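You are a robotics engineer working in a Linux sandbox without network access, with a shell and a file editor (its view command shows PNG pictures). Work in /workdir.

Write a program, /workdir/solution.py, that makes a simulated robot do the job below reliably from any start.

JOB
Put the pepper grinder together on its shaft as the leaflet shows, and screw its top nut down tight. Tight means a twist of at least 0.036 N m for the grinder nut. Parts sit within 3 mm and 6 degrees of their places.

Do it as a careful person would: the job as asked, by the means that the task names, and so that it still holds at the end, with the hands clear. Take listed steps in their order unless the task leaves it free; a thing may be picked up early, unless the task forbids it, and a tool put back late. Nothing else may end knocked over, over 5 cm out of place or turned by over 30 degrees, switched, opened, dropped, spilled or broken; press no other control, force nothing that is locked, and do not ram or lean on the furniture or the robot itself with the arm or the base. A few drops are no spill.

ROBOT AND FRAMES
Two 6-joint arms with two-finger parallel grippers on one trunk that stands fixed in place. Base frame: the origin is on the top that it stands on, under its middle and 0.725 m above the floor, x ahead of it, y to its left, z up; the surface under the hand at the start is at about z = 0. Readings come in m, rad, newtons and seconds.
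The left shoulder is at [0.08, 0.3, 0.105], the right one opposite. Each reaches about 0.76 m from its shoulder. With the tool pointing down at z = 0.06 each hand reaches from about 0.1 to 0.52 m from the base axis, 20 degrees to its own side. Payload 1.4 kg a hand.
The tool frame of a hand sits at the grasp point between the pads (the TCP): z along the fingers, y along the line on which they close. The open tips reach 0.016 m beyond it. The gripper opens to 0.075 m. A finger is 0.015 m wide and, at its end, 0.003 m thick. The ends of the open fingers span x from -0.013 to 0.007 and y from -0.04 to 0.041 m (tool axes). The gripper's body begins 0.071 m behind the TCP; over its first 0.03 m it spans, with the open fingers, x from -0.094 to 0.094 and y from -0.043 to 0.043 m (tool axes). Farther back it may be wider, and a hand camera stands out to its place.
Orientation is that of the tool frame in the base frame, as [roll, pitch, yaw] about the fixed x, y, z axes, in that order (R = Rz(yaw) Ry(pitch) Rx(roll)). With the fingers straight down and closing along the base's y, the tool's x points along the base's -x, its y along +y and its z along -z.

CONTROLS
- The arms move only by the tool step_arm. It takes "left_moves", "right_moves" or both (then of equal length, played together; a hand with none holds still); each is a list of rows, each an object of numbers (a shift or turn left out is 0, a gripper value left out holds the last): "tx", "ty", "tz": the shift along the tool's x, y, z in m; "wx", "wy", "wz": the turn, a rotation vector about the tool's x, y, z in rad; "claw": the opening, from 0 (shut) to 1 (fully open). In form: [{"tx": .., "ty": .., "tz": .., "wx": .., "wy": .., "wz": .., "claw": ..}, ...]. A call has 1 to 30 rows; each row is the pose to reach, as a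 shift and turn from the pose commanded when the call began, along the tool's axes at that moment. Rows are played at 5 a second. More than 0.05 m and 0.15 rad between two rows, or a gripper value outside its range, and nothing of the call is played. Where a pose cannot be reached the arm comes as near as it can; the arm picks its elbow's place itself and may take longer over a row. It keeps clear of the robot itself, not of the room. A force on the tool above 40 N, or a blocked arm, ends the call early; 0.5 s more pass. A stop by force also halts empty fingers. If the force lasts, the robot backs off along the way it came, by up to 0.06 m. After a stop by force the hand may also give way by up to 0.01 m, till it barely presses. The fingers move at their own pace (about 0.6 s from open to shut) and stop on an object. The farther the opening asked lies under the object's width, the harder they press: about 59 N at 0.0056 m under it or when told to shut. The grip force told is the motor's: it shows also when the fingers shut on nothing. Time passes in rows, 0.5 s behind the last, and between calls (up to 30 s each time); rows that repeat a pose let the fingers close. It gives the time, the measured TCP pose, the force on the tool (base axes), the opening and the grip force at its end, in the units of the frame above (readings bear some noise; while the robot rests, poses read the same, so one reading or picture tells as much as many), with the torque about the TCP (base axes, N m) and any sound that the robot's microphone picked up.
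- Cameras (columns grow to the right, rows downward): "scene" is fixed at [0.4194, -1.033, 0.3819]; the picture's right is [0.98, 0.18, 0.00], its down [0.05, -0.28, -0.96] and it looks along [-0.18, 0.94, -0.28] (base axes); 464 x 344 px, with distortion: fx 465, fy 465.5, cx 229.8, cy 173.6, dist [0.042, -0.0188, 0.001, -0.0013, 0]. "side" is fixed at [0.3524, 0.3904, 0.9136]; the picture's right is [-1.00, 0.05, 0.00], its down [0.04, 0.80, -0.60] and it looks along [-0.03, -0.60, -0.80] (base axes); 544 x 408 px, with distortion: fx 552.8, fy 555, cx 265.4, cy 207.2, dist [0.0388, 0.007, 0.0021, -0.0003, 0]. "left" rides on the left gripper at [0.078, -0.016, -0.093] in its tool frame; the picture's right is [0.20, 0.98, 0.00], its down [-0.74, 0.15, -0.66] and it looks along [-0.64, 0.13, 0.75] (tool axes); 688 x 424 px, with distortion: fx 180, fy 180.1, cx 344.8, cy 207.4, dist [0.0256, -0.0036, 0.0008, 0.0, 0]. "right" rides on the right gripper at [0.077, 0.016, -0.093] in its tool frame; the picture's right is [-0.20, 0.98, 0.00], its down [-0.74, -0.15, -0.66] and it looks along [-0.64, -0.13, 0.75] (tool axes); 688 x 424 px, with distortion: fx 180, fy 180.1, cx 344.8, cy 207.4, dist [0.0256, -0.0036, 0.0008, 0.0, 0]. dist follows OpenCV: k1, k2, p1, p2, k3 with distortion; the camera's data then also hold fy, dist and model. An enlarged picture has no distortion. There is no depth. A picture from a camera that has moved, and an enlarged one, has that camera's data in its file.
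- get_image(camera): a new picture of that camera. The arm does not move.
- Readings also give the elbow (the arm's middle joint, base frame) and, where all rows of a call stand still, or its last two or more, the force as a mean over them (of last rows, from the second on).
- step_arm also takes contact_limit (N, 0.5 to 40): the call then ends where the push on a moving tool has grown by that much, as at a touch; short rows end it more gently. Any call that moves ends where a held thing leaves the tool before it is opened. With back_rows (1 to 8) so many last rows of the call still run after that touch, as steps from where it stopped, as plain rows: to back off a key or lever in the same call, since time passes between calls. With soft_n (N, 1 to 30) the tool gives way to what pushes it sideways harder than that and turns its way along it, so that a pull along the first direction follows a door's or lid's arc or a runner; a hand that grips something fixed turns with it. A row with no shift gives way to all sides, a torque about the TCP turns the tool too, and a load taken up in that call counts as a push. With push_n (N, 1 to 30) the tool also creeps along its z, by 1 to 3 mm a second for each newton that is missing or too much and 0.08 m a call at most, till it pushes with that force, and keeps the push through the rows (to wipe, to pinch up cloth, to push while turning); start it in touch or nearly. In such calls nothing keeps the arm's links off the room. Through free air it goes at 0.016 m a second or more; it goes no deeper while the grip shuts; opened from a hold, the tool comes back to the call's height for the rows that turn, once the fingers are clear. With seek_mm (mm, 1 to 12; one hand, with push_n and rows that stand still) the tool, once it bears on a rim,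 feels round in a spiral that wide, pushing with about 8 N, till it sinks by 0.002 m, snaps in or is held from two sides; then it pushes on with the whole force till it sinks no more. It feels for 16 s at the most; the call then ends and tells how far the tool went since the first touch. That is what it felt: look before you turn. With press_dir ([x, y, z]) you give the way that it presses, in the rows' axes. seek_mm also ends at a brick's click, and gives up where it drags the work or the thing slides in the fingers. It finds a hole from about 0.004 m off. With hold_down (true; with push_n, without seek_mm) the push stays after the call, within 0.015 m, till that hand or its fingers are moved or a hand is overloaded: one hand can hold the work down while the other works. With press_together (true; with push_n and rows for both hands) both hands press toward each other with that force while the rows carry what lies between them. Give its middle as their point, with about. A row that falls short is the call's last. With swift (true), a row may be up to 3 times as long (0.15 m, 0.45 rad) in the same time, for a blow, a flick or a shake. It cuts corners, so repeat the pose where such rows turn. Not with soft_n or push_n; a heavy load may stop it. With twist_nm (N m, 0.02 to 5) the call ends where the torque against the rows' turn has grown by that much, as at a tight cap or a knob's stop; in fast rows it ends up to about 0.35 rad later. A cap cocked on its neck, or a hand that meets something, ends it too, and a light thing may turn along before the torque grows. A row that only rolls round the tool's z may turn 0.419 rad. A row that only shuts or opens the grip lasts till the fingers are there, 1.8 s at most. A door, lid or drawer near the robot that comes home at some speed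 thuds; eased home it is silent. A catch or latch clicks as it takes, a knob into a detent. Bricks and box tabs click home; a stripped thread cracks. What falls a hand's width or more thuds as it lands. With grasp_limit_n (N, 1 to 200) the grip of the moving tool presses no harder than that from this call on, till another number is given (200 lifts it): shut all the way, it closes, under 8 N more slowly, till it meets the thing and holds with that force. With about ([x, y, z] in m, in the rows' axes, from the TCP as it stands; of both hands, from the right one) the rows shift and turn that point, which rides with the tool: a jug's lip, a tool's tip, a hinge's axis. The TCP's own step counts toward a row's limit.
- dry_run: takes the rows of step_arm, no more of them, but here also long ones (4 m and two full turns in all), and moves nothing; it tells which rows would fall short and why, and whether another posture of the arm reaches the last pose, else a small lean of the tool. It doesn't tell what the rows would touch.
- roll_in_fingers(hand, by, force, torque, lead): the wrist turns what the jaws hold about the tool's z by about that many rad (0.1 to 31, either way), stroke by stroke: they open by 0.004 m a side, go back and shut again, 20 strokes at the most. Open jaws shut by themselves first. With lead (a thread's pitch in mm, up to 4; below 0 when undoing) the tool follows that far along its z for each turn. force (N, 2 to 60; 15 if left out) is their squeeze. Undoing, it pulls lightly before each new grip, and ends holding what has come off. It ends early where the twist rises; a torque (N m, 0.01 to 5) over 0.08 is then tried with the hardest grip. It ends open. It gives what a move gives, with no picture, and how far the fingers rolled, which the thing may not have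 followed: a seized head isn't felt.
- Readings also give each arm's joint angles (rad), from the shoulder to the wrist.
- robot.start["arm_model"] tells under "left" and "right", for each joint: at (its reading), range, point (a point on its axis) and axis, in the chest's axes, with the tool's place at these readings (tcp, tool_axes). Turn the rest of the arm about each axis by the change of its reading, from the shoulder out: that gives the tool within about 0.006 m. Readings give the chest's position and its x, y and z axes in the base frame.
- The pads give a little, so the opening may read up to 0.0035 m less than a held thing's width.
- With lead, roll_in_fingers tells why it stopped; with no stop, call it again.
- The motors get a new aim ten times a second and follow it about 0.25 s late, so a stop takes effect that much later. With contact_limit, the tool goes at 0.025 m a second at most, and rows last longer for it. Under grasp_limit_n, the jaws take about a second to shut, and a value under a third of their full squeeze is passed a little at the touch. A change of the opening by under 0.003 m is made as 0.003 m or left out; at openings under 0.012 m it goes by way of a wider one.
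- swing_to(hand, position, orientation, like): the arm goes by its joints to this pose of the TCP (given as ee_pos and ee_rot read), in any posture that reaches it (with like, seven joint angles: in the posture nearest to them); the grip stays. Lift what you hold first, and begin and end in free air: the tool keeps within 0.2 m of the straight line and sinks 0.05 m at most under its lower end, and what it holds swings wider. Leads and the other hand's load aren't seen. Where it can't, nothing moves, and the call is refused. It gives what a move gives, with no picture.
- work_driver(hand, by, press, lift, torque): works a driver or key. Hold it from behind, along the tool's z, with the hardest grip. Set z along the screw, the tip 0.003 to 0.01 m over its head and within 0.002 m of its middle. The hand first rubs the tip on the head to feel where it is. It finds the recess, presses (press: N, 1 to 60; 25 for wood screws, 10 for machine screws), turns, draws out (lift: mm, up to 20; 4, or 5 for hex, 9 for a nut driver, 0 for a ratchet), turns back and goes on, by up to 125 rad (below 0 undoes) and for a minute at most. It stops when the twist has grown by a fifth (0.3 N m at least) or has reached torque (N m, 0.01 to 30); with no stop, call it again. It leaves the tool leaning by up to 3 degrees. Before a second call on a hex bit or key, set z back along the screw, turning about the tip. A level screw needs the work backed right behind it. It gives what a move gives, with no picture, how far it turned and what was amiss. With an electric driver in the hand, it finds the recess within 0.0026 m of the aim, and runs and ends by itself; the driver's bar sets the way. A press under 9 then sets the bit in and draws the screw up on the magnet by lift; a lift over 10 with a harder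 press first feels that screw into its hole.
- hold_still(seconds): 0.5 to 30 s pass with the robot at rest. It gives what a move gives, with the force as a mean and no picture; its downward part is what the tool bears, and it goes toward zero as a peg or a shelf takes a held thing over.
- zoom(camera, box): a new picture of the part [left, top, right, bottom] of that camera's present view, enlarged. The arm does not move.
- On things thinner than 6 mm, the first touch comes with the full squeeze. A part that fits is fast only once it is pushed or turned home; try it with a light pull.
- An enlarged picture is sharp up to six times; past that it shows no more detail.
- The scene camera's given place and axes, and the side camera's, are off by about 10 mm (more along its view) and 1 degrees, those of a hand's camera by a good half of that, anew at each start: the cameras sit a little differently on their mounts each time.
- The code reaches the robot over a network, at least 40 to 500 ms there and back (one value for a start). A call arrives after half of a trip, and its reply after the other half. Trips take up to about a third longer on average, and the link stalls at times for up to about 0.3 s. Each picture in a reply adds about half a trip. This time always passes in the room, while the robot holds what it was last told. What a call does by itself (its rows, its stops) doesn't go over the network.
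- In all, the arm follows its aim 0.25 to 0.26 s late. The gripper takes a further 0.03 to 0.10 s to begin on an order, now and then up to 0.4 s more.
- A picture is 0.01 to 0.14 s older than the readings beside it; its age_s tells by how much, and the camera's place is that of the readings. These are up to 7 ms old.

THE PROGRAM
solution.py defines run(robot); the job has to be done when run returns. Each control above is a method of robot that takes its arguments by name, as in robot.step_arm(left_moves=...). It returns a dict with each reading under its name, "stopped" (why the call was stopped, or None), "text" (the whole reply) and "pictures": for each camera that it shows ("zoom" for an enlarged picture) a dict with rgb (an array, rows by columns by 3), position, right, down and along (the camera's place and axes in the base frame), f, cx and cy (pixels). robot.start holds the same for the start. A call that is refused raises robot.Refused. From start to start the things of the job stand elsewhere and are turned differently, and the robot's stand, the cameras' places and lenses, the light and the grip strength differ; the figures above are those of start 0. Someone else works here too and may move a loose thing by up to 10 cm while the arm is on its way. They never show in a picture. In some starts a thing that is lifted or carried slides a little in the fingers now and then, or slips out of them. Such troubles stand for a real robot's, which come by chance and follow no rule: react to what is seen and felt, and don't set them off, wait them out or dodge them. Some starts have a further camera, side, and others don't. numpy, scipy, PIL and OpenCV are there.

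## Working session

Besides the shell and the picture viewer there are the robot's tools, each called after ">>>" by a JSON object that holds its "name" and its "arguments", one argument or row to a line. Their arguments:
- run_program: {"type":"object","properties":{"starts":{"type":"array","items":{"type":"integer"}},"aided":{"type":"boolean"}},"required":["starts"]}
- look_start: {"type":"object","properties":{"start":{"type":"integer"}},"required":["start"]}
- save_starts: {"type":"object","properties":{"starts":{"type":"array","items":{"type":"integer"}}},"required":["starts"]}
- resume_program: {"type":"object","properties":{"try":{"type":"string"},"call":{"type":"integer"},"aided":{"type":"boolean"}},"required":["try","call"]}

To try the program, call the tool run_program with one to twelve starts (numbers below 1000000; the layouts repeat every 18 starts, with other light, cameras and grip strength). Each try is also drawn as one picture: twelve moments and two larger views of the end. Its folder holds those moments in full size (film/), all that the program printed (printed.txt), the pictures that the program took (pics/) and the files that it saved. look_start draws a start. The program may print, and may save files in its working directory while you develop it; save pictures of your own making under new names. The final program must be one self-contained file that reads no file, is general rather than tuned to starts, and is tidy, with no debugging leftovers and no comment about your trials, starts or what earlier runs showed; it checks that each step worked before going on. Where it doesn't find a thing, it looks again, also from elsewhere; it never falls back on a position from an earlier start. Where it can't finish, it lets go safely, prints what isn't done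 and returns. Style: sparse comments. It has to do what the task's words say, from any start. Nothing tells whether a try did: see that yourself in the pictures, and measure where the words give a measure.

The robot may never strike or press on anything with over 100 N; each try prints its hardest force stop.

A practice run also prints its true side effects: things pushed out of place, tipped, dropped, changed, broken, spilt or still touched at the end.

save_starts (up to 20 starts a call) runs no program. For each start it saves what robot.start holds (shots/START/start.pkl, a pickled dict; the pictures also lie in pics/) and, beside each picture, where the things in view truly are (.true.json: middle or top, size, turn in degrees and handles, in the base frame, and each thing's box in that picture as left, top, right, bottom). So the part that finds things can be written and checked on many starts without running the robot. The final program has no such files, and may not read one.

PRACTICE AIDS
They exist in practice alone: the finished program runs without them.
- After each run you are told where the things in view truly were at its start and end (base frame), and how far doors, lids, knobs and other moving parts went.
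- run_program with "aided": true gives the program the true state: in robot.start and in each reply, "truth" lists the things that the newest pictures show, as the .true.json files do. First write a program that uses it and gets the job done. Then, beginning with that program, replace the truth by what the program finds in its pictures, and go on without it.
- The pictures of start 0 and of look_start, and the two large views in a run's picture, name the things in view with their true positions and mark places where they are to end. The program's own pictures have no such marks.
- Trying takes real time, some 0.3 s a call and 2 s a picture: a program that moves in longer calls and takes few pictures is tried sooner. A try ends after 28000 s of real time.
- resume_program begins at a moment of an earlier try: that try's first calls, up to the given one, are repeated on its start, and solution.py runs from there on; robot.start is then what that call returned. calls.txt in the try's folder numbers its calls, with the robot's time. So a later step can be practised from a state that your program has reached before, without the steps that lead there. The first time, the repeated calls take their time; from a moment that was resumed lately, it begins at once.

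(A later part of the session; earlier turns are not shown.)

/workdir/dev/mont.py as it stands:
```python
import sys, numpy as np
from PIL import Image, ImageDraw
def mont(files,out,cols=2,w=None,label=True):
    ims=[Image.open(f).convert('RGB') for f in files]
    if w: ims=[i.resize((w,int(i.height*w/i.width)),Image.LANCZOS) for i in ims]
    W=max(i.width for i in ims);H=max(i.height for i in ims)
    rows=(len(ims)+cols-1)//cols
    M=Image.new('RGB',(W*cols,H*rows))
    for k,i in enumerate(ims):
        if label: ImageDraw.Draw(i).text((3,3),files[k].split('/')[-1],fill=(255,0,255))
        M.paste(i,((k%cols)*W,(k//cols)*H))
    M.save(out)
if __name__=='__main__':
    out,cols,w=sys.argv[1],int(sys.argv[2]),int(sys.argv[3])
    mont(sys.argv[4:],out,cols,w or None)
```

```bash
cd /workdir && cut -c1-230 runs/018_start0/log.txt | head -150
```

```text
   3   look 0.79/173 [ 1.39  3.18 -1.31 -1.33 -0.22 -0.03]
   7   look 0.84/162 [-0.32 -1.15  0.5  -0.73 -0.06 -0.29]
  13 == step cone right  missing ['foot', 'guide', 'head', 'barrel', 'ring', 'cone', 'collar', 'nut'] clock 25 real 24 cpu 5
  19   found foot [ 321.9  -156.72   80.  ] tilt 0 err [-0.36 -0.17 -0.  ] | truth [0.332, -0.163, 0.08] y-45.0 t0 share 0.62
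  19 == step cone right  missing ['guide', 'head', 'barrel', 'ring', 'cone', 'collar', 'nut'] clock 32 real 31 cpu 6
  26   found guide [ 346.23 -271.36   19.9 ] tilt 0 err [-0.38  0.12 -0.1 ] | truth [0.356, -0.278, 0.02] y-123.0 t0 share 0.80
  26 == step cone right  missing ['head', 'barrel', 'ring', 'cone', 'collar', 'nut'] clock 40 real 43 cpu 9
  34   found head [ 427.21 -173.97   27.6 ] tilt 0 err [-1.09 -0.74 -0.4 ] | truth [0.438, -0.18, 0.028] y-60.0 t0 share 0.12
  34 == step cone right  missing ['barrel', 'ring', 'cone', 'collar', 'nut'] clock 54 real 59 cpu 14
  41   found barrel [243.81 -69.47  49.35] tilt 0 err [-1.17 -0.68 -0.65] | truth [0.255, -0.075, 0.05] y110.0 t0 share 0.73
  41 == step cone right  missing ['ring', 'cone', 'collar', 'nut'] clock 68 real 73 cpu 18
  50   found ring [ 508.07 -265.69   20.42] tilt 0 err [-0.52 -0.71 -0.57] | truth [0.518, -0.272, 0.021] y83.0 t0 share 0.73
  50 == step cone right  missing ['cone', 'collar', 'nut'] clock 84 real 88 cpu 22
  57   found cone [ 361.78 -386.08   21.45] tilt 0 err [-0.18 -0.65 -0.55] | truth [0.371, -0.392, 0.022] y109.0 t0 share 0.35
  57 == step cone right  missing ['collar', 'nut'] clock 94 real 104 cpu 29
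  64   found collar [363.09 -36.33  19.9 ] tilt 0 err [-0.79 -0.9  -0.1 ] | truth [0.374, -0.042, 0.02] y-102.0 t0 share 0.76
  64 == step cone right  missing ['nut'] clock 109 real 118 cpu 33
  67   look 0.00/0 [0. 0. 0. 0. 0. 0.]
  71   nothing for nut [322.93 107.98   8.22] truth at [ 271.74 -313.71   21.  ]
  76   look 0.00/0 [0. 0. 0. 0. 0. 0.]
  77   nothing for nut [405.94  17.02   8.22] truth at [ 271.74 -313.71   21.  ]
  84   nothing for nut [386.78  40.29   8.22] truth at [ 271.74 -313.71   21.  ]
  91   nothing for nut [410.18  17.03   8.22] truth at [ 271.74 -313.71   21.  ]
  99   found nut [395.23  47.73  13.82] tilt 30 err [123.49 361.44  -7.18] | truth [0.281, -0.32, 0.021] y-179.0 t0 share 0.45
  99 == step cone right  missing [] clock 165 real 184 cpu 55
  99   grip right lean 45
 104   track cone 0.71 moved [-0.67 -0.27  0.6 ] err [-0.85 -0.92  0.05]
 106   track cone 0.69 moved [-0.47  1.22 -0.27] err [-1.32  0.3  -0.22]
 111   closed 22.8 16 N
 113    load [0.68] d[-0.3 -0.4 -0.1] 0.2deg
 113 == step cone right load missing [] clock 185 real 206 cpu 55
 113   mount score 0.71 lean 45 slide 12
 119   watch [  1.1   0.4 146.5] true [  2.   1. 147.] load [0.47, 0.47, 0.16, 0.19] d[-0.1 -0.   0.1] 0.3deg foot 0.72/285 0.56/54 d[-0.3 -0.1] cam[-1.1 -0.2  1.3]
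 126   watch [ -1.3  -0.5 125.6] true [  1.   0. 125.] load [0.6] d[-0.  0.  0.] 0.1deg foot 0.68/394 0.62/129 d[0.9 0.5] cam[-0.4 -0.1  0.7]
 132   watch [  1.3   0.6 125. ] true [  2.   1. 125.] load [0.58, 0.58, 0.28, 0.15] d[-0. -0. -0.] 0.1deg foot 0.69/392 0.65/130 d[-0.7 -0.5] cam[ 0.3  0.1 -0.2]
 137   probe off [-0.3 -0.3 -0.4] lift 116.1 F [1.6, 0.4, 1.4]
 142 == step cone right  missing [] clock 214 real 252 cpu 57
 144    foot 0.69/666 d[0.4 0.2] cam[-0.1 -0.1  0.2]
 145   measure cone above 0.3 beside 0.7 aslant 0.3 [0.62] | truth [0.333, -0.163, 0.036] y129.0 t0 foot [0.332, -0.163, 0.08] y-45.0 t0
 145 == step ring right  missing [] clock 214 real 254 cpu 57
 145   grip right lean 45
 152   track ring 0.77 moved [-0.87 -0.55  1.14] err [-1.38 -1.26  0.56]
 154   track ring 0.75 moved [-0.1   2.67  0.17] err [-1.48  1.42  0.73]
 159   closed 36.3 16 N
 161    load [0.74] d[ 2.   0.6 -1.8] 0.7deg
 161 == step ring right load missing [] clock 232 real 277 cpu 58
 161   mount score 0.69 lean 45 slide 12
 166   watch [ -2.5  -4.3 144.2] true [ -2.  -3. 144.] load [0.72] d[-0. -0.  0.] 0.1deg foot 0.71/238 0.74/67 d[-0.5  0.4] cam[-0.3 -0.1  1. ]
 170   watch [ -1.2   1.1 124.8] true [  0.   2. 125.] load [0.72] d[ 0. -0. -0.] 0.0deg foot 0.74/269 0.82/111 d[ 0.7 -0.6] cam[-0.3  0.2 -0. ]
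 174   watch [  0.9   0.  124.8] true [  2.   1. 125.] load [0.71] d[-0.  0.  0.] 0.0deg foot 0.74/268 0.67/110 d[-0.4  0.2] cam[ 0.2 -0.1 -0.1]
 179   probe off [-1.2 -0.  -1. ] lift 115.5 F [-0.1, 0.4, 1.1]
 184   watch [ 0.7  0.2 21.4] true [ 2.  1. 22.] load [0.64] d[-0. -0.  0.] 0.1deg foot 0.71/546 0.79/318 d[-0.4 -0.1] cam[ 0.3  0.  -0.5]
 189   probe off [-0.3 -0.8 -0.2] lift 13.3 F [-1.4, -0.3, 1.2]
 196 == step ring right  missing [] clock 267 real 326 cpu 60
 198    foot 0.71/542 d[0.4 0.5] cam[-0.2 -0.1  0.1]
 199   measure ring above 0.3 beside 0.7 aslant 0.2 [0.71, 0.12] | truth [0.333, -0.161, 0.035] y98.0 t0 foot [0.332, -0.163, 0.08] y-45.0 t0
 199 == step barrel right  missing [] clock 267 real 329 cpu 60
 199   grip right lean 38
 206   track barrel 0.74 moved [-0.53  0.66 -0.18] err [-1.7  -0.02 -0.83]
 208   track barrel 0.71 moved [ 0.16 -0.72 -0.31] err [-1.54 -0.74 -1.14]
 213   closed 50.8 16 N
 215    load [0.63] d[ 1.2  0.8 -0.7] 0.1deg
 215 == step barrel right load missing [] clock 288 real 348 cpu 61
 215   mount score 0.99 lean 37 slide 0
 221   watch [  1.4   0.8 145.4] true [  1.   1. 147.] load [0.64] d[ 0.1  0.  -0.1] 0.5deg foot 0.65/291 0.48/43 d[-0.4 -0.6] cam[-0.2 -0.1  0.7]
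 226   exact off [ 0.6 -0.6  0.7] lift 125.7 F [-0.6, 1.0, -1.9]
 228   watch [ -0.7   0.3 126. ] true [  0.   1. 126.] load [0.64] d[-0.  0. -0.] 0.1deg foot 0.65/344 0.73/35 d[ 0.8 -0.4] cam[-0.5  0.2  0.3]
 231   probe off [ 0.1  0.6 -1.5] lift 115.0 F [-0.6, 0.1, -0.3]
 235   watch [ 0.2 -0.3 19.7] true [ 1.  0. 20.] load [0.64] d[-0.   0.   0.2] 0.3deg foot 0.74/548 0.66/193 d[0.1 0.2] cam[0.1 0.1 0. ]
 236   probe off [4.9 3.1 3.4] lift 15.0 F [1.1, 0.1, 4.9]
 238   watch [ 5.6  2.1 16. ] true [ 6.  3. 16.] load [0.66] d[-0.1  0.1 -0.7] 7.4deg foot 0.74/547 0.68/185 d[-0.4  0.7] cam[ 0.4 -0.1  0.1]
 243   watch [-0.6  0.8 19.2] true [ 0.  2. 20.] load [0.64] d[ 0. -0.  0.] 0.3deg foot 0.71/537 0.66/167 d[ 0.4 -0.5] cam[-0.5  0.3 -0.3]
 245   probe off [4.5 2.7 4.6] lift 16.2 F [-1.4, -0.3, 5.0]
 247   watch [ 5.4  2.3 17.1] true [ 6.  3. 18.] load [0.63] d[-0.   0.  -0.2] 2.1deg foot 0.69/539 0.66/150 d[-0.4  0.4] cam[0.5 0.1 0.3]
 255   watch [ 1.   0.5 19.4] true [ 2.  1. 20.] load [0.63] d[-0. -0.  0.] 0.1deg foot 0.69/527 0.65/147 d[0.2 0.1] cam[-0.4 -0.3 -0.4]
 259   probe off [-1.   0.4 -0.6] lift 10.9 F [3.1, 1.4, 0.7]
 266   watch [0.2 1.  2.7] true [1. 2. 3.] load [0.64] d[-0.  0. -0.] 0.1deg foot 0.67/558 0.72/285 d[-0.1 -0.3] cam[ 0.2  0.1 -0. ]
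 269   probe off [-0.2 -0.5 -0.1] lift -0.1 F [-2.2, -0.9, -0.5]
 273 == step barrel right  missing [] clock 343 real 447 cpu 65
 275    foot 0.70/508 d[ 0.6 -0. ] cam[-0.   0.   0.1]
 276   measure barrel above 0.1 beside 0.8 aslant 0.1 [0.68, 0.22] | truth [0.332, -0.162, 0.064] y120.0 t0 foot [0.332, -0.163, 0.08] y-45.0 t0
 276 == step guide right  missing [] clock 343 real 450 cpu 66
 276   grip right lean 38
 282   track guide 0.74 moved [ 0.33 -0.2  -0.09] err [-0.04 -0.08 -0.19]
 284   track guide 0.72 moved [-0.68 -0.59  0.1 ] err [-0.72 -0.67 -0.1 ]
 289   closed 45.9 17 N
 291    load [0.7] d[ 0.2  0.6 -0.3] 0.2deg
 291 == step guide right load missing [] clock 359 real 465 cpu 66
 291   mount score 0.97 lean 37 slide 2
 297   watch [ 0.5 -0.4 80.8] true [ 0.  0. 81.] load [0.72] d[ 0.1  0.  -0. ] 0.2deg foot 0.64/216 0.46/62 d[-0.7  0.1] cam[-0.5 -0.4  1.7]
 303   watch [ 0.2 -0.2 59. ] true [ 0.  0. 60.] load [0.73] d[ 0.1  0.  -0.1] 0.0deg foot 0.75/269 0.69/82 d[-0.1  0.4] cam[-0.  -0.  -0.3]
 308   probe off [ 0.5 -0.2  0.1] lift 51.0 F [-0.9, -1.2, -1.5]
 312   watch [-0.9  0.5 12.2] true [ 0.  1. 13.] load [0.68] d[ 0.3  0.1 -0.4] 0.1deg foot 0.77/380 0.64/67 d[ 0.1 -0.4] cam[-0.1  0.  -0.1]
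 317   probe off [0.3 0.1 0.3] lift 4.0 F [-2.0, 0.2, -0.3]
 325 == step guide right  missing [] clock 392 real 531 cpu 68
 327    foot 0.77/407 d[0.5 0.2] cam[-0.1 -0.   0.1]
 328   measure guide above 0.1 beside 0.8 aslant 0.3 [0.74, 0.74] | truth [0.333, -0.162, 0.1] y-96.0 t0 foot [0.333, -0.163, 0.08] y-45.0 t0
 328 == step collar right  missing [] clock 392 real 533 cpu 68
 328   grip right lean 38
 334   track collar 0.79 moved [-2.53  1.45  1.04] err [-3.32  0.55  0.94]
 336   track collar 0.71 moved [ 1.92 -1.96 -0.62] err [-1.41 -1.41  0.32]
 341   closed 15.2 17 N
 343    load [0.72] d[-0.2 -0.4  0.1] 0.5deg
 343 == step collar right load missing [] clock 410 real 549 cpu 69
 343   mount score 0.99 lean 38 slide 0
 349   watch [ 0.1  2.1 61.7] true [ 0.  3. 62.] load [0.7] d[-0. -0.  0.] 0.1deg foot 0.67/178 0.57/70 d[-0.  -0.6] cam[-0.8 -0.2  1.6]
 356   watch [-0.2 -0.4 43.8] true [ 0.  0. 43.] load [0.7] d[-0. -0.  0.] 0.1deg foot 0.77/263 0.68/135 d[0.1 0.4] cam[-0.  -0.1  0.3]
 357   probe off [ 0.3 -0.5 -1.3] lift 33.8 F [0.7, 0.4, 0.5]
 362   exact off [1.3 0.9 0.6] lift 0.6 F [-4.2, -1.6, 5.0]
 365 == step collar right  missing [] clock 431 real 602 cpu 70
 367    foot 0.76/390 d[0.2 0.5] cam[-0.  -0.1  0.1]
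 368   measure collar above 0.7 beside 0.2 aslant 0.4 [0.63] | truth [0.333, -0.162, 0.116] y-93.0 t0 foot [0.333, -0.162, 0.08] y-45.0 t0
 368 == step head right  missing [] clock 431 real 604 cpu 70
 368   grip right lean 38
 374   track head 0.66 moved [-1.14 -0.73  0.57] err [-2.23 -1.47  0.17]
 376   track head 0.61 moved [-1.53  1.55 -0.2 ] err [-3.76  0.08 -0.02]
 381   closed 49.2 18 N
   STOP 382 stopped in row 4 (right hand): the held thing left the tool; the commanded pose is now the measured one
 382 !! recover <run_path>.Trouble: the arm was stopped width 34.3 shares [0.66, 0.61] None | truth [0.437, -0.179, 0.028] y-60.0 t0
       clock: 448.4 | left_ee_pos: [0.3984, 0.2979, 0.131] | left_ee_rot: [-3.138, 0.002, -3.14] | left_force: [0.4, 0.2, 0.2] | left_wrist_torque: [0.04, -0.01, 0.01] | left_width: 0.0749 | left_finger_force: 0.1 | left_joint ang
 383 == step head right  missing ['head'] clock 450 real 621 cpu 71
 396   found head [ 425.81 -172.98   27.6 ] tilt 0 err [-1.49 -0.75 -0.4 ] | truth [0.437, -0.179, 0.028] y-60.0 t0 share 0.73
 396 == step head right  missing [] clock 467 real 639 cpu 74
 396   grip right lean 38
 402   track head 0.63 moved [-0.76 -0.82  0.66] err [-2.25 -1.57  0.26]
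 404   track head 0.62 moved [-0.8   0.74 -0.7 ] err [-3.05 -0.83 -0.44]
 409   closed 50.8 17 N
 411    load [0.63] d[ 1.4  0.2 -1.9] 2.0deg
 411 == step head right load missing [] clock 486 real 656 cpu 75
 411   mount score 0.96 lean 40 slide 0
 417   watch [ 2.   1.2 60.2] true [ 2.  1. 60.] load [0.71] d[-0.4 -0.1  1.5] 3.7deg foot 0.62/84 0.66/60 d[-0.4 -0.6] cam[-0.1  0.4  0.6]
 424   watch [-0.2 -1.1 43.7] true [ 1. -1. 43.] load [0.7] d[ 0.2 -0.1 -0.2] 0.2deg foot 0.71/222 0.76/47 d[-0.1  0.8] cam[-0.  -0.3 -0.1]
 427   probe off [ 0.1 -0.1 -0.2] lift 35.0 F [1.7, 1.6, 1.2]
 434 !! recover <run_path>.Trouble: the foot is not where it was width 50.5 shares [0.68] ['0.23/257', '0.25/9', '0.18/257', '0.64/28'] | truth [0.334, -0.162, 0.15] y-79.0 t2
       clock: 505.4 | left_ee_pos: [0.3984, 0.2979, 0.131] | left_ee_rot: [-3.138, 0.002, -3.14] | left_force: [0.0, -0.2, 0.1] | left_wrist_torque: [-0.01, -0.02, 0.02] | left_width: 0.0749 | left_finger_force: 0.0 | left_joint a
 435 == step head right  missing ['foot'] clock 507 real 684 cpu 76
   MOVED 436 grinder head [0.334, -0.162, 0.15] [0.329, -0.163, 0.177] 4
   MOVED 437 grinder head [0.329, -0.163, 0.177] [0.277, -0.171, 0.236] 14
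   MOVED 438 grinder head [0.277, -0.171, 0.236] [0.296, -0.162, 0.2] 19
   MOVED 440 grinder head [0.296, -0.162, 0.2] [0.383, -0.212, 0.195] 18
   MOVED 442 grinder head [0.383, -0.212, 0.195] [0.284, -0.133, 0.192] 1
   MOVED 445 grinder head [0.284, -0.133, 0.192] [0.361, -0.251, 0.187] 1
 447   nothing for foot [ 321.63 -161.43   38.8 ] truth at [ 323.25 -155.55   80.  ]
   MOVED 448 grinder head [0.361, -0.251, 0.187] [0.335, -0.03, 0.195] 1
   MOVED 451 grinder head [0.335, -0.03, 0.195] [0.314, 0.01, 0.251] 12
   MOVED 452 grinder head [0.314, 0.01, 0.251] [0.347, -0.05, 0.189] 0
 454   nothing for foot [361.46  -6.45  38.8 ] truth at [ 323.25 -155.55   80.  ]
   MOVED 455 grinder head [0.347, -0.05, 0.189] [0.376, -0.163, 0.228] 20
   MOVED 456 grinder head [0.376, -0.163, 0.228] [0.423, -0.088, 0.19] 2
   MOVED 459 grinder head [0.423, -0.088, 0.19] [0.412, -0.041, 0.248] 12
```

```bash
cd /workdir && grep -v MOVED runs/018_start0/log.txt | cut -c1-200 | sed -n 139,175p; echo ------; cut -c1-200 runs/018_start1/log.txt | grep -v -e "track" -e "== step" -e closed -e grip -e "mount score" | head -150; ls runs/018_start0 runs/018_start0/pics | head -60 | tr '\n' ' '
```

```text
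 462   nothing for foot [454.92 -44.35  26.8 ] truth at [ 323.25 -155.55   80.  ]
 479   nothing for foot [ 321.63 -161.43   38.8 ] truth at [ 323.25 -155.55   80.  ]
 481   look 0.00/0 [0. 0. 0. 0. 0. 0.]
 481   nothing for foot [426.5  229.21  26.8 ] truth at [ 323.25 -155.55   80.  ]
 484   look 0.00/0 [0. 0. 0. 0. 0. 0.]
 484   nothing for foot [-59.14 183.17  26.8 ] truth at [ 323.25 -155.55   80.  ]
 509   nothing for foot [ 321.63 -161.43   38.8 ] truth at [ 323.25 -155.55   80.  ]
 511   look 0.00/0 [0. 0. 0. 0. 0. 0.]
 511   nothing for foot [ 493.01 -703.97   26.8 ] truth at [ 323.25 -155.55   80.  ]
 513   look 0.00/0 [0. 0. 0. 0. 0. 0.]
 513   nothing for foot [826.14 -41.09  26.8 ] truth at [ 323.25 -155.55   80.  ]
 518   look 0.84/139 [-14.5    6.08  -0.8    0.23   1.09  -0.03]
 520   look 0.77/144 [-2.13 -0.79 -0.67 -0.56  0.71  0.69]
 541   nothing for foot [ 321.65 -165.68   38.8 ] truth at [ 323.25 -155.55   80.  ]
 547   nothing for foot [53.67 58.36 26.8 ] truth at [ 323.25 -155.55   80.  ]
 554   nothing for foot [352.9   18.98  26.8 ] truth at [ 323.25 -155.55   80.  ]
 554 !! recover <run_path>.Trouble: the foot was not found width 74.9 shares [0.39, 0.38, 0.05, 0.04, 0.08, 0.04, 0.36, 0.41, 0.34, 0.41, 0.25, 0.45, 0.03, 0.08, 0.05, 0.06] ['0.39/560', '0.38/515', '
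       clock: 678.8 | left_ee_pos: [0.3276, 0.0003, 0.2017] | left_ee_rot: [3.133, 0.613, -2.983] | left_force: [-0.9, 3.6, -2.4] | left_wrist_torque: [0.01, 0.01, 0.0] | left_width: 0.0749 | left_fin
 555 == step head left  missing ['foot'] clock 680 real 933 cpu 89
 561   nothing for foot [43.02 73.18 26.8 ] truth at [ 323.25 -155.55   80.  ]
 568   nothing for foot [ 330.15 -169.89   38.8 ] truth at [ 323.25 -155.55   80.  ]
 575   nothing for foot [246.3 192.6  26.8] truth at [ 323.25 -155.55   80.  ]
 579   nothing for foot [32.41 75.27 26.8 ] truth at [ 323.25 -155.55   80.  ]
 585   nothing for foot [ 325.92 -174.15   38.8 ] truth at [ 323.25 -155.55   80.  ]
 585   nothing for foot [196.85 406.7   26.8 ] truth at [ 323.25 -155.55   80.  ]
 601   nothing for foot [ 330.16 -174.14   38.8 ] truth at [ 323.25 -155.55   80.  ]
 604   nothing for foot [53.59 83.82 26.8 ] truth at [ 323.25 -155.55   80.  ]
 604   nothing for foot [196.85 406.7   26.8 ] truth at [ 323.25 -155.55   80.  ]
 626   nothing for foot [45.12 79.55 26.8 ] truth at [ 323.25 -155.55   80.  ]
 632   nothing for foot [ 330.16 -174.14   38.8 ] truth at [ 323.25 -155.55   80.  ]
 634   nothing for foot [ -19.24 -376.74   26.8 ] truth at [ 323.25 -155.55   80.  ]
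 656   nothing for foot [38.79 68.92 26.8 ] truth at [ 323.25 -155.55   80.  ]
 659   look 0.00/0 [0. 0. 0. 0. 0. 0.]
 662   look 0.00/0 [0. 0. 0. 0. 0. 0.]
 663   nothing for foot [135.64 306.81  26.8 ] truth at [ 323.25 -155.55   80.  ]
 670   nothing for foot [ 332.22 -155.04   38.8 ] truth at [ 323.25 -155.55   80.  ]
 670 !! recover <run_path>.Trouble: the foot was not found width 49.2 shares [0.02, 0.09, 0.23, 0.33, 0.02, 0.02, 0.21, 0.26, 0.27, 0.22, 0.05, 0.08, 0.19, 0.32, 0.01, 0.03, 0.01, 0.0, 0.31, 0.39] ['0
------
   4   look 0.76/151 [-2.93 -5.19  1.45 -0.93 -0.1  -0.55]
   9   look 0.78/248 [ 2.05  0.52 -0.21  0.45 -0.54  0.1 ]
  12   look 0.77/140 [-1.38  3.24 -0.41 -0.04  0.1   0.14]
  23   found foot [334.23 -99.22  80.  ] tilt 0 err [-0.67 -0.26 -0.  ] | truth [0.332, -0.092, 0.08] y-45.0 t0 share 0.70
  30   found guide [ 287.24 -265.16   19.9 ] tilt 0 err [-0.49  0.48 -0.1 ] | truth [0.286, -0.259, 0.02] y68.0 t0 share 0.81
  38   found head [ 449.28 -171.8    27.6 ] tilt 0 err [-1.11 -0.02 -0.4 ] | truth [0.448, -0.164, 0.028] y117.0 t0 share 0.14
  44   found barrel [397.87 -11.51  49.35] tilt 0 err [-0.65 -0.1  -0.65] | truth [0.395, -0.004, 0.05] y24.0 t0 share 0.76
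  51   found ring [ 412.45 -231.26   20.42] tilt 0 err [-1.54 -0.74 -0.57] | truth [0.412, -0.223, 0.021] y-30.0 t0 share 0.76
  58   found cone [ 281.52 -148.05   21.45] tilt 0 err [-1.04 -0.44 -0.55] | truth [0.28, -0.141, 0.022] y-104.0 t0 share 0.36
  66   found collar [262.7  121.85  19.9 ] tilt 0 err [-0.75 -1.69 -0.1 ] | truth [0.259, 0.13, 0.02] y-75.0 t0 share 0.77
  72   found nut [141.33 -21.01  20.23] tilt 0 err [-1.11  0.61 -0.77] | truth [0.139, -0.016, 0.021] y45.0 t0 share 0.72
  87    load [0.68] d[ 0.6  0.5 -0.4] 0.5deg
  93   watch [ -0.1  -2.  142.5] true [  1.  -2. 143.] load [0.57, 0.57, 0.22, 0.25] d[ 0.6 -0.1  1.2] 0.8deg foot 0.76/389 0.58/64 d[0.5 0.2] cam[-0.7 -0.5  1.7]
 100   watch [ -1.    0.9 124.6] true [  0.   1. 125.] load [0.59, 0.59, 0.22, 0.22] d[0.1 0.  0.2] 1.1deg foot 0.81/423 0.75/132 d[ 0.5 -0.6] cam[-0.4  0.3  0.3]
 102   probe off [ 0.3 -0.1  0.7] lift 117.1 F [-0.4, 0.0, 1.3]
 112    foot 0.72/621 d[0.1 0.6] cam[ 0.1 -0.1  0.2]
 113   measure cone above 0.2 beside 1.0 aslant 0.2 [0.73] | truth [0.332, -0.092, 0.036] y-94.0 t0 foot [0.332, -0.092, 0.08] y-45.0 t0
 128    load [0.8] d[-0.2  1.  -0.3] 0.2deg
 134   watch [ -0.2   0.4 147.4] true [  1.   1. 147.] load [0.73] d[ 0.4 -0.1  0.6] 0.1deg foot 0.77/351 0.57/49 d[-0.4  0.1] cam[-0.5 -0.7  1.7]
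 138   watch [  0.1   0.3 124.4] true [  1.   0. 124.] load [0.73] d[ 0.  0. -0.] 0.0deg foot 0.79/402 0.83/112 d[-0.  -0.2] cam[-0.1 -0.  -0.1]
 143   probe off [ 0.7 -0.1  1.1] lift 117.6 F [-0.8, -0.5, 0.6]
 148   watch [-0.6  1.2 21.7] true [ 1.  1. 22.] load [0.67] d[ 0.   0.  -0.1] 0.1deg foot 0.71/639 0.82/339 d[ 0.3 -0.3] cam[-0.   0.5 -0.5]
 150   probe off [-0.4 -1.8  0.8] lift 14.3 F [0.8, 2.2, 0.5]
 158    foot 0.70/607 d[0.1 0.6] cam[ 0.1 -0.1 -0.1]
 159   measure ring above 0.6 beside 2.0 aslant 0.1 [0.72, 0.15] | truth [0.332, -0.092, 0.035] y-88.0 t0 foot [0.332, -0.092, 0.08] y-45.0 t0
 175    load [0.66] d[-0.2  0.2 -0.1] 0.9deg
 181   watch [  0.    0.3 144.7] true [  0.   0. 145.] load [0.67] d[ 0.1 -0.2 -0.2] 0.2deg foot 0.70/310 0.69/41 d[-0.6 -0.7] cam[-0.2  0.4  0.6]
 187   watch [ -0.2  -0.5 124.9] true [  1.   0. 125.] load [0.68] d[-0.  0.  0.] 0.0deg foot 0.71/374 0.69/34 d[0.2 0.4] cam[-0.2 -0.3  0.1]
 190   probe off [ 0.3  0.2 -0.3] lift 116.2 F [0.9, 1.3, 1.4]
 197   watch [ 0.1  0.5 20.1] true [ 1.  1. 20.] load [0.66] d[ 0.  -0.1  0.1] 0.2deg foot 0.73/547 0.70/182 d[ 0.1 -0.1] cam[-0.   0.4 -0.1]
 202   probe off [1.9 2.5 3.9] lift 15.5 F [-0.5, 0.1, 1.5]
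 204   watch [ 2.9  1.7 16.1] true [ 4.  2. 16.] load [0.68] d[-0.   0.1 -0.3] 6.9deg foot 0.74/546 0.69/188 d[-0.6  0.6] cam[ 0.5 -0.   0.1]
 212   watch [ 0.1  0.6 19.7] true [ 1.  1. 20.] load [0.68] d[0.  0.1 0.1] 0.2deg foot 0.71/536 0.73/147 d[ 0.  -0.2] cam[-0.2 -0.2 -0.4]
 214   probe off [3.  1.2 4.1] lift 15.7 F [1.5, 1.0, 2.3]
 216   watch [ 3.   1.7 16.3] true [ 4.  2. 17.] load [0.68] d[-0.1 -0.  -0.1] 5.7deg foot 0.70/542 0.74/161 d[ 0.2 -0.2] cam[0.1 0.2 0.2]
 224   watch [ 1.  -0.3 19.7] true [ 2.  0. 20.] load [0.69] d[ 0.1  0.1 -0. ] 0.3deg foot 0.70/524 0.73/136 d[-0.   0.1] cam[-0.3 -0.1 -0.2]
 229   probe off [2.2 2.1 4.1] lift 15.7 F [-0.5, -0.1, 3.5]
 231   watch [ 4.1  2.6 16.6] true [ 6.  3. 17.] load [0.73] d[-0.1 -0.  -0.2] 4.3deg foot 0.70/540 0.76/159 d[-0.2  0.1] cam[0.4 0.2 0.3]
 236   watch [-2.4 -0.5 19.1] true [-1.  0. 20.] load [0.74] d[ 0.  -0.  -0.1] 0.4deg foot 0.68/543 0.75/180 d[0.2 0. ] cam[-0.4 -0.1 -0.4]
 238   probe off [2.9 1.7 4.5] lift 16.1 F [1.6, 1.8, 2.9]
 240   watch [ 1.5  2.2 16.9] true [ 3.  3. 17.] load [0.75] d[-0.1 -0.  -0.1] 2.4deg foot 0.69/553 0.77/207 d[ 0.2 -0.4] cam[0.2 0.3 0.3]
 246   watch [-1.6  2.2 19.9] true [ 0.  3. 20.] load [0.74] d[-0. -0.  0.] 0.0deg foot 0.71/536 0.75/176 d[ 0.5 -0.3] cam[-0.5  0.1 -0.3]
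 250   probe off [2.3 1.4 4.3] lift 16.0 F [-1.2, 0.0, 4.0]
 252   watch [ 2.5  2.7 16.7] true [ 4.  3. 17.] load [0.74] d[-0.2  0.  -0.1] 2.9deg foot 0.72/567 0.78/222 d[-0.3  0.2] cam[0.3 0.2 0.3]
 257   watch [-0.2 -1.3 19.4] true [ 1. -1. 20.] load [0.75] d[ 0. -0. -0.] 0.1deg foot 0.74/547 0.77/184 d[ 0.3 -0.3] cam[-0.3 -0.  -0.3]
 259   probe off [2.6 1.8 4.7] lift 16.3 F [-1.5, -0.9, 3.5]
 261   watch [ 3.3  0.5 17. ] true [ 5.  1. 18.] load [0.74] d[-0.1  0.   0. ] 1.6deg foot 0.74/571 0.77/225 d[0.1 0.1] cam[0.3 0.2 0.3]
 269   watch [ 3.   0.2 19.7] true [ 4.  1. 20.] load [0.75] d[ 0.  0. -0.] 0.0deg foot 0.74/540 0.74/176 d[-0.3  0.1] cam[-0.2 -0.2 -0.4]
 274   probe off [2.3 1.6 5.1] lift 16.7 F [0.0, 0.3, 3.4]
 276   watch [ 5.7  2.9 17. ] true [ 6.  3. 18.] load [0.75] d[-0.1 -0.1  0. ] 1.5deg foot 0.76/564 0.76/225 d[-0.2 -0.2] cam[0.2 0.1 0.1]
 283   watch [-3.4 -1.3 19.6] true [-3. -1. 20.] load [0.76] d[ 0.  0. -0.] 0.1deg foot 0.76/568 0.74/207 d[0.2 0.5] cam[-0.1 -0.2 -0.1]
 285   probe off [0.7 0.8 0.2] lift 11.7 F [-1.6, -1.2, -1.4]
 289   watch [-0.1  1.2  3.1] true [0. 2. 4.] load [0.74] d[-0.  0.  0.] 0.0deg foot 0.68/594 0.68/326 d[ 0.2 -0.6] cam[-0.2  0.3 -0. ]
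 292   probe off [-0.2 -0.9  1. ] lift 1.0 F [-0.4, 0.8, 1.1]
 298    foot 0.78/528 d[0.6 0.9] cam[-0.2 -0.2 -0.1]
 299   measure barrel above 0.1 beside 0.3 aslant 0.5 [0.7, 0.27] | truth [0.334, -0.092, 0.064] y41.0 t0 foot [0.333, -0.092, 0.08] y-45.0 t0
 311    load [0.69] d[ 0.3 -0.5  0.1] 0.1deg
 316   watch [ 1.2 -0.9 77.8] true [ 1. -1. 78.] load [0.79] d[-0.1  0.   0.1] 0.1deg foot 0.79/257 0.60/66 d[-1.3 -0.3] cam[-0.4  0.   1. ]
 322   watch [ 0.7  0.2 58.4] true [-1.  0. 60.] load [0.76] d[-0.  0.  0.] 0.0deg foot 0.79/356 0.72/84 d[-0.5 -0.3] cam[ 0.1  0.1 -0.4]
 327   probe off [-0.   0.3  0.2] lift 51.1 F [2.1, 0.9, 0.8]
 331   watch [-0.4 -0.1 12.7] true [ 0.  0. 13.] load [0.7] d[ 0.2  0.  -0.2] 0.1deg foot 0.81/407 0.74/64 d[0.1 0.3] cam[ 0.1 -0.   0.3]
 334   probe off [1.6 1.3 4. ] lift 7.9 F [-0.3, -0.5, 6.7]
 335 !! recover <run_path>.Trouble: the part is not to be seen between the fingers width 46.6 shares [0.26, 0.34, 0.18, 0.18] ['0.81/407', '0.74/64'] | truth [0.334, -0.09, 0.108] y118.0 t5
       clock: 438.9 | left_ee_pos: [0.3786, 0.4085, 0.1325] | left_ee_rot: [3.138, 0.0, -3.138] | left_force: [0.4, 0.0, 0.0] | left_wrist_torque: [0.01, -0.02, 0.04] | left_width: 0.075 | left_finger
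 341    foot 0.80/415 d[1.5 0.4] cam[-0.2 -0.1  0.2]
 342   measure guide above 7.9 beside 0.1 aslant 5.5 [0.25, 0.72] | truth [0.334, -0.092, 0.108] y119.0 t5 foot [0.334, -0.092, 0.08] y-43.0 t0
 359   watch [ 0.5 -0.2 12.2] true [ 1.  0. 13.] load [0.72] d[ 0.2 -0.  -0.3] 0.1deg foot 0.78/327 0.80/66 d[-0.3 -0.3] cam[ 0.3  0.5 -0.3]
   MOVED 364 shaft guide [0.334, -0.093, 0.111] [0.334, -0.093, 0.105] 0
 364   probe off [ 0.3 -0.2  1.3] lift 5.0 F [-1.8, -1.0, 0.9]
 370    foot 0.78/338 d[-0.2 -0.8] cam[0.  0.1 0.1]
 371   measure guide above -0.0 beside 1.0 aslant 0.2 [0.75, 0.75] | truth [0.334, -0.093, 0.1] y119.0 t0 foot [0.333, -0.093, 0.08] y-42.0 t0
 386    load [0.72] d[-0.1 -0.4 -0.4] 0.1deg
 392   watch [ 0.7 -0.  62.8] true [ 2.  0. 62.] load [0.7] d[-0.2 -0.   0.2] 0.2deg foot 0.80/270 0.44/66 d[0.1 0.2] cam[-0.8 -0.6  1.6]
 399   watch [ 0.1  1.1 44.1] true [ 2.  1. 44.] load [0.7] d[ 0.  0. -0.] 0.1deg foot 0.80/341 0.69/132 d[ 0.3 -0.4] cam[-0.2  0.3  0.6]
 402   probe off [-0.6 -0.1  0.5] lift 35.6 F [0.0, 0.4, 1.2]
 412    foot 0.80/420 d[0.1 0.7] cam[ 0.  -0.2  0.1]
 413   measure collar above 1.3 beside 1.0 aslant 0.9 [0.67] | truth [0.334, -0.093, 0.116] y-62.0 t0 foot [0.334, -0.093, 0.08] y-42.0 t0
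 427    load [0.68] d[-0.8 -0.2  0.8] 1.2deg
 433   watch [-2.5  0.9 65.3] true [-1.  2. 65.] load [0.58, 0.61] d[ 0.9  0.  -0.6] 3.2deg foot 0.81/249 0.59/48 d[-0.3 -0.6] cam[-0.9 -0.3  1.1]
 437   watch [ 1.3 -1.6 42.9] true [ 3. -1. 43.] load [0.61] d[ 0.1  0.  -0.1] 0.1deg foot 0.80/252 0.72/58 d[-0.9  0.7] cam[ 0.5 -0.4 -0.3]
 440   watch [ 0.3  0.4 43.7] true [ 2.  1. 44.] load [0.61] d[ 0.1  0.  -0.1] 0.1deg foot 0.81/254 0.70/61 d[-0.3 -0.1] cam[ 0.1  0.  -0. ]
 443   probe off [-0.3 -1.1 -0.9] lift 34.2 F [1.2, 2.5, 2.5]
 448   watch [-0.1  0.7 27.5] true [ 1.  2. 28.] load [0.59, 0.6, 0.3, 0.26] d[-0.1 -0.   0.1] 0.1deg foot 0.81/334 0.55/16 d[ 0.1 -0.1] cam[-0.1  0.   0.1]
 453   probe off [-0.9 -0.5 -0.4] lift 18.6 F [0.7, 1.7, 1.1]
 459   watch [-1.3  0.1 18.3] true [ 1.  0. 19.] load [0.6] d[ 0.3  0.1 -0.3] 0.2deg foot 0.79/350 0.00/0 d[ 0.5 -0.1] cam[-0.3  0.  -0.1]
 461   probe off [0.1 0.2 0.7] lift 11.0 F [0.4, 0.2, 1.7]
 469    foot 0.81/371 d[1.2 0.4] cam[-0.1 -0.1  0.1]
 470   measure head above 0.8 beside 2.6 aslant 2.5 [0.77, 0.09, 0.15] | truth [0.334, -0.092, 0.124] y138.0 t0 foot [0.334, -0.092, 0.08] y-42.0 t0
 482    load [0.68] d[ 0.  -0.3 -0.3] 0.1deg
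 488   watch [-0.8 -1.2 32.4] true [-1. -2. 32.] load [0.71] d[-0. -0.  0.] 0.1deg foot 0.80/215 0.55/66 d[-0.6  0.1] cam[-0.   0.3  1.1]
 492   watch [-1.3  0.9 12.4] true [-1.  0. 12.] load [0.7] d[ 0. -0. -0.] 0.0deg foot 0.77/278 0.39/68 d[ 0.9 -0.6] cam[-0.2  0.4  0.1]
 498   watch [ 0.5 -0.7 12.5] true [ 0. -2. 12.] load [0.7] d[ 0.1  0.  -0.1] 0.1deg foot 0.78/278 0.43/64 d[-0.5  0.4] cam[-0.  -0.1  0.2]
 502   probe off [-0.1  0.5  0.4] lift 7.4 F [1.8, 0.7, 1.8]
 504   watch [0.1 0.7 6.9] true [0. 0. 7.] load [0.69] d[-0.2  0.   0.2] 0.2deg foot 0.77/281 0.25/16 d[-0.1 -0.1] cam[ 0.1  0.  -0.1]
 510    foot 0.79/276 d[0.8 0.5] cam[-0.1 -0.2  0.4]
 511   measure nut above 5.8 beside 0.4 aslant 0.1 [0.75, 0.75] | truth [0.334, -0.092, 0.153] y-139.0 t0 foot [0.334, -0.092, 0.08] y-44.0 t0
 522   nut gap 4.85 z 152.73 [0.7, 0.55] | truth [0.334, -0.092, 0.153] y-139.0 t0 foot [0.334, -0.092, 0.08] y-44.0 t0
 531   nut gap 4.92 z 152.13 [0.71, 0.6] | truth [0.334, -0.091, 0.153] y79.0 t0 foot [0.334, -0.091, 0.08] y-45.0 t0
 540   nut gap 4.15 z 152.00 [0.72, 0.67] | truth [0.334, -0.09, 0.152] y-65.0 t0 foot [0.334, -0.09, 0.08] y-47.0 t0
 548   nut gap 4.24 z 151.64 [0.71, 0.58] | truth [0.334, -0.09, 0.152] y153.0 t0 foot [0.334, -0.09, 0.08] y-47.0 t0
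 556   nut gap 3.24 z 150.98 [0.73, 0.57] | truth [0.334, -0.09, 0.152] y11.0 t0 foot [0.334, -0.09, 0.08] y-48.0 t0
 563   nut gap 3.44 z 150.80 [0.73, 0.51] | truth [0.335, -0.089, 0.151] y-133.0 t0 foot [0.335, -0.089, 0.08] y-49.0 t0
 570   nut gap 2.62 z 150.51 [0.71, 0.66] | truth [0.335, -0.089, 0.151] y84.0 t0 foot [0.335, -0.089, 0.08] y-50.0 t0
 578   nut gap 2.26 z 149.99 [0.71, 0.66] | truth [0.335, -0.088, 0.15] y-59.0 t0 foot [0.335, -0.088, 0.08] y-50.0 t0
 586   nut gap 1.82 z 149.97 [0.71, 0.67] | truth [0.335, -0.088, 0.15] y159.0 t0 foot [0.335, -0.088, 0.08] y-51.0 t0
 593   nut gap 1.72 z 149.30 [0.7, 0.57] | truth [0.335, -0.088, 0.15] y15.0 t0 foot [0.335, -0.088, 0.08] y-51.0 t0
 601   nut gap 1.16 z 148.85 [0.7, 0.63] | truth [0.335, -0.087, 0.149] y-128.0 t0 foot [0.335, -0.087, 0.08] y-52.0 t0
 608   nut gap 0.67 z 148.54 [0.72, 0.52] | truth [0.335, -0.087, 0.149] y90.0 t0 foot [0.335, -0.087, 0.08] y-53.0 t0
 617   nut gap 0.85 z 148.19 [0.7, 0.59] | truth [0.335, -0.086, 0.148] y-52.0 t0 foot [0.335, -0.086, 0.08] y-55.0 t0
 621   nut gap 0.75 z 148.15 [0.7, 0.61] | truth [0.335, -0.086, 0.148] y-52.0 t0 foot [0.335, -0.086, 0.08] y-55.0 t0
 624   nut gap 0.70 z 148.11 [0.71, 0.59] | truth [0.335, -0.086, 0.148] y-52.0 t0 foot [0.335, -0.086, 0.08] y-55.0 t0
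 632   nut gap 0.25 z 147.45 [0.71, 0.59] | truth [0.335, -0.086, 0.148] y164.0 t0 foot [0.335, -0.086, 0.08] y-56.0 t0
 636   nut gap 0.39 z 147.89 [0.72, 0.59] | truth [0.335, -0.086, 0.148] y164.0 t0 foot [0.335, -0.086, 0.08] y-56.0 t0
 640   nut gap 0.09 z 148.09 [0.72, 0.61] | truth [0.335, -0.086, 0.148] y164.0 t0 foot [0.335, -0.086, 0.08] y-56.0 t0
 650 end real 1528 cpu 69
runs/018_start0: calls.txt data.pkl film film.png log.txt o_0118_cone_16.jpg o_0118_cone_19.jpg o_0131_cone_14.jpg o_0131_cone_28.jpg o_0199_ring_12.jpg o_0276_barrel_22.jpg o_0447_foot_38.jpg o_0454_foot_04.jpg o_0462_foot_04.jpg o_0462_foot_07.jpg o_0479_foot_36.jpg o_0479_foot_41.jpg o_0509_foot_33.jpg o_0509_foot_40.jpg o_0541_foot_24.jpg o_0547_foot_03.jpg o_0547_foot_07.jpg o_0554_foot_04.jpg o_0554_foot_06.jpg o_0561_foot_02.jpg o_0561_foot_09.jpg o_0568_foot_23.jpg o_0568_foot_32.jpg o_0575_foot_02.jpg o_0585_foot_21.jpg o_0585_foot_26.jpg o_0601_foot_21.jpg o_0601_foot_26.jpg o_0626_foot_05.jpg o_0626_foot_08.jpg o_0632_foot_18.jpg o_0632_foot_31.jpg o_0656_foot_00.jpg o_0656_foot_02.jpg o_0663_foot_00.jpg o_0670_foot_31.jpg o_0670_foot_39.jpg o_0678_foot_22.jpg o_0678_foot_38.jpg o_0684_foot_05.jpg o_0684_foot_07.jpg o_0695_foot_40.jpg o_0695_foot_41.jpg o_0698_head_09.jpg o_0698_head_12.jpg o_0698_head_14.jpg o_0703_head_13.jpg o_0703_head_22.jpg o_0703_head_26.jpg o_0707_head_15.jpg o_0707_head_22.jpg o_0707_head_24.jpg o_0781_head_08.jpg o_0781_head_19.jpg 
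```

```bash
cd /workdir && ls runs/018_start0/pics | wc -l; ls runs/018_start0/pics | sed -n 1,12p | tr '\n' ' '; sed -n 428,435p runs/018_start0/calls.txt; du -sh runs/018_start0; df -h /workdir | tail -1; cat runs/018_start0/pics/$(ls runs/018_start0/pics | grep json | sed -n 30p); ls runs/018_start1/*.jpg | tr '\n' ' '
```

```text
650
000_left.json 000_left.png 000_right.json 000_right.png 000_scene.json 000_scene.png 000_side.json 000_side.png 004_right.json 004_right.png 006_right.json 006_right.png 428 501.5 s step_arm
429 502.5 s step_arm
430 503.4 s step_arm
431 504.4 s step_arm
432 505.4 s step_arm
433 505.5 s zoom
434 505.7 s zoom
435 507.3 s step_arm
123M	runs/018_start0
/dev/vda        252G  3.3G   78G   4% /
{"position": [0.4322, -0.3861, 0.1673], "right": [-0.6787, 0.7275, 0.1004], "down": [0.1951, 0.0468, 0.9796], "along": [0.708, 0.6845, -0.1737], "f": 547.5, "cx": 300.5, "cy": 617.7, "age_s": 0.109}runs/018_start1/o_0092_cone_21.jpg runs/018_start1/o_0092_cone_24.jpg runs/018_start1/o_0099_cone_21.jpg runs/018_start1/o_0099_cone_22.jpg runs/018_start1/o_0159_ring_15.jpg runs/018_start1/o_0299_barrel_26.jpg runs/018_start1/o_0335_guide_18.jpg runs/018_start1/o_0335_guide_25.jpg runs/018_start1/o_0335_guide_34.jpg runs/018_start1/o_0342_guide_25.jpg runs/018_start1/o_0447_head_26.jpg runs/018_start1/o_0447_head_29.jpg runs/018_start1/o_0470_head_08.jpg runs/018_start1/o_0470_head_14.jpg 
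```

```bash
cd /workdir && R=runs/018_start0/pics; ls $R | grep -E "^(09[4-9]|43[0-5])" | grep png | tr '\n' ' '; python dev/mont.py dev/m.png 3 640 $R/433_*.png $R/434_*.png $R/099_*.png runs/018_start1/o_0335_guide_34.jpg runs/018_start0/o_0479_foot_41.jpg runs/018_start1/pics/201_*.png runs/018_start1/pics/203_*.png 2>&1 | tail -1
```

```text
096_right.png 097_zoom.png 430_zoom.png 433_right.png 434_zoom.png FileNotFoundError: [Errno 2] No such file or directory: 'runs/018_start0/pics/099_*.png'
```

```bash
cd /workdir && R=runs/018_start0/pics; ls $R | grep png | tr '\n' ' ' | cut -c1-700; echo; grep -v step_arm runs/018_start0/calls.txt | head -24 | tr '\n' ';'; echo; grep -vc step_arm runs/018_start0/calls.txt; ls $R | grep -c png;  ls $R | grep png | tail -3
```

```text
000_left.png 000_right.png 000_scene.png 000_side.png 004_right.png 006_right.png 009_right.png 011_right.png 014_right.png 016_right.png 019_right.png 020_zoom.png 022_right.png 023_zoom.png 026_right.png 027_zoom.png 031_right.png 032_zoom.png 036_right.png 037_zoom.png 041_right.png 042_zoom.png 046_right.png 047_zoom.png 049_right.png 050_zoom.png 056_right.png 057_zoom.png 061_right.png 062_zoom.png 065_right.png 066_zoom.png 069_right.png 070_zoom.png 073_right.png 074_zoom.png 077_right.png 078_zoom.png 082_right.png 083_zoom.png 085_right.png 086_zoom.png 089_right.png 090_zoom.png 092_right.png 093_zoom.png 096_right.png 097_zoom.png 100_right.png 101_zoom.png 104_right.png 105_zoom

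3 5.3 s get_image;5 8.5 s get_image;7 13.3 s get_image;9 16.7 s get_image;11 21.3 s get_image;13 24.9 s get_image;15 29.3 s get_image;16 29.6 s zoom;18 31.8 s get_image;19 32.0 s zoom;21 34.6 s get_image;22 34.9 s zoom;25 40.5 s get_image;26 40.8 s zoom;29 48.9 s get_image;30 49.2 s zoom;33 54.4 s get_image;34 54.7 s zoom;37 64.7 s get_image;38 65.0 s zoom;40 68.0 s get_image;41 68.5 s zoom;45 79.2 s get_image;46 79.5 s zoom;
321
325
831_right.png
832_zoom.png
833_zoom.png
```

```bash
cd /workdir && cat > dev/pic.py <<'EOF'
import sys,glob,os
def pics(run):
    calls=[int(l.split()[0]) for l in open(run+'/calls.txt') if l.split()[-1] in('zoom','get_image')]
    files=sorted((f for f in glob.glob(run+'/pics/*.png') if not os.path.basename(f).startswith('000_')),key=lambda f:int(os.path.basename(f).split('_')[0]))
    return dict(zip(calls[len(calls)-len(files):],files))
if __name__=='__main__':
    P=pics('runs/'+sys.argv[1]); print(' '.join(P[min(P,key=lambda c:abs(c-int(x)))] for x in sys.argv[2:]))
EOF
python dev/mont.py dev/m.png 3 640 $(python dev/pic.py 018_start0 433 434 99) runs/018_start1/o_0335_guide_34.jpg runs/018_start0/o_0479_foot_41.jpg $(python dev/pic.py 018_start1 196 197 203 211)
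```

```text
(no output)
```

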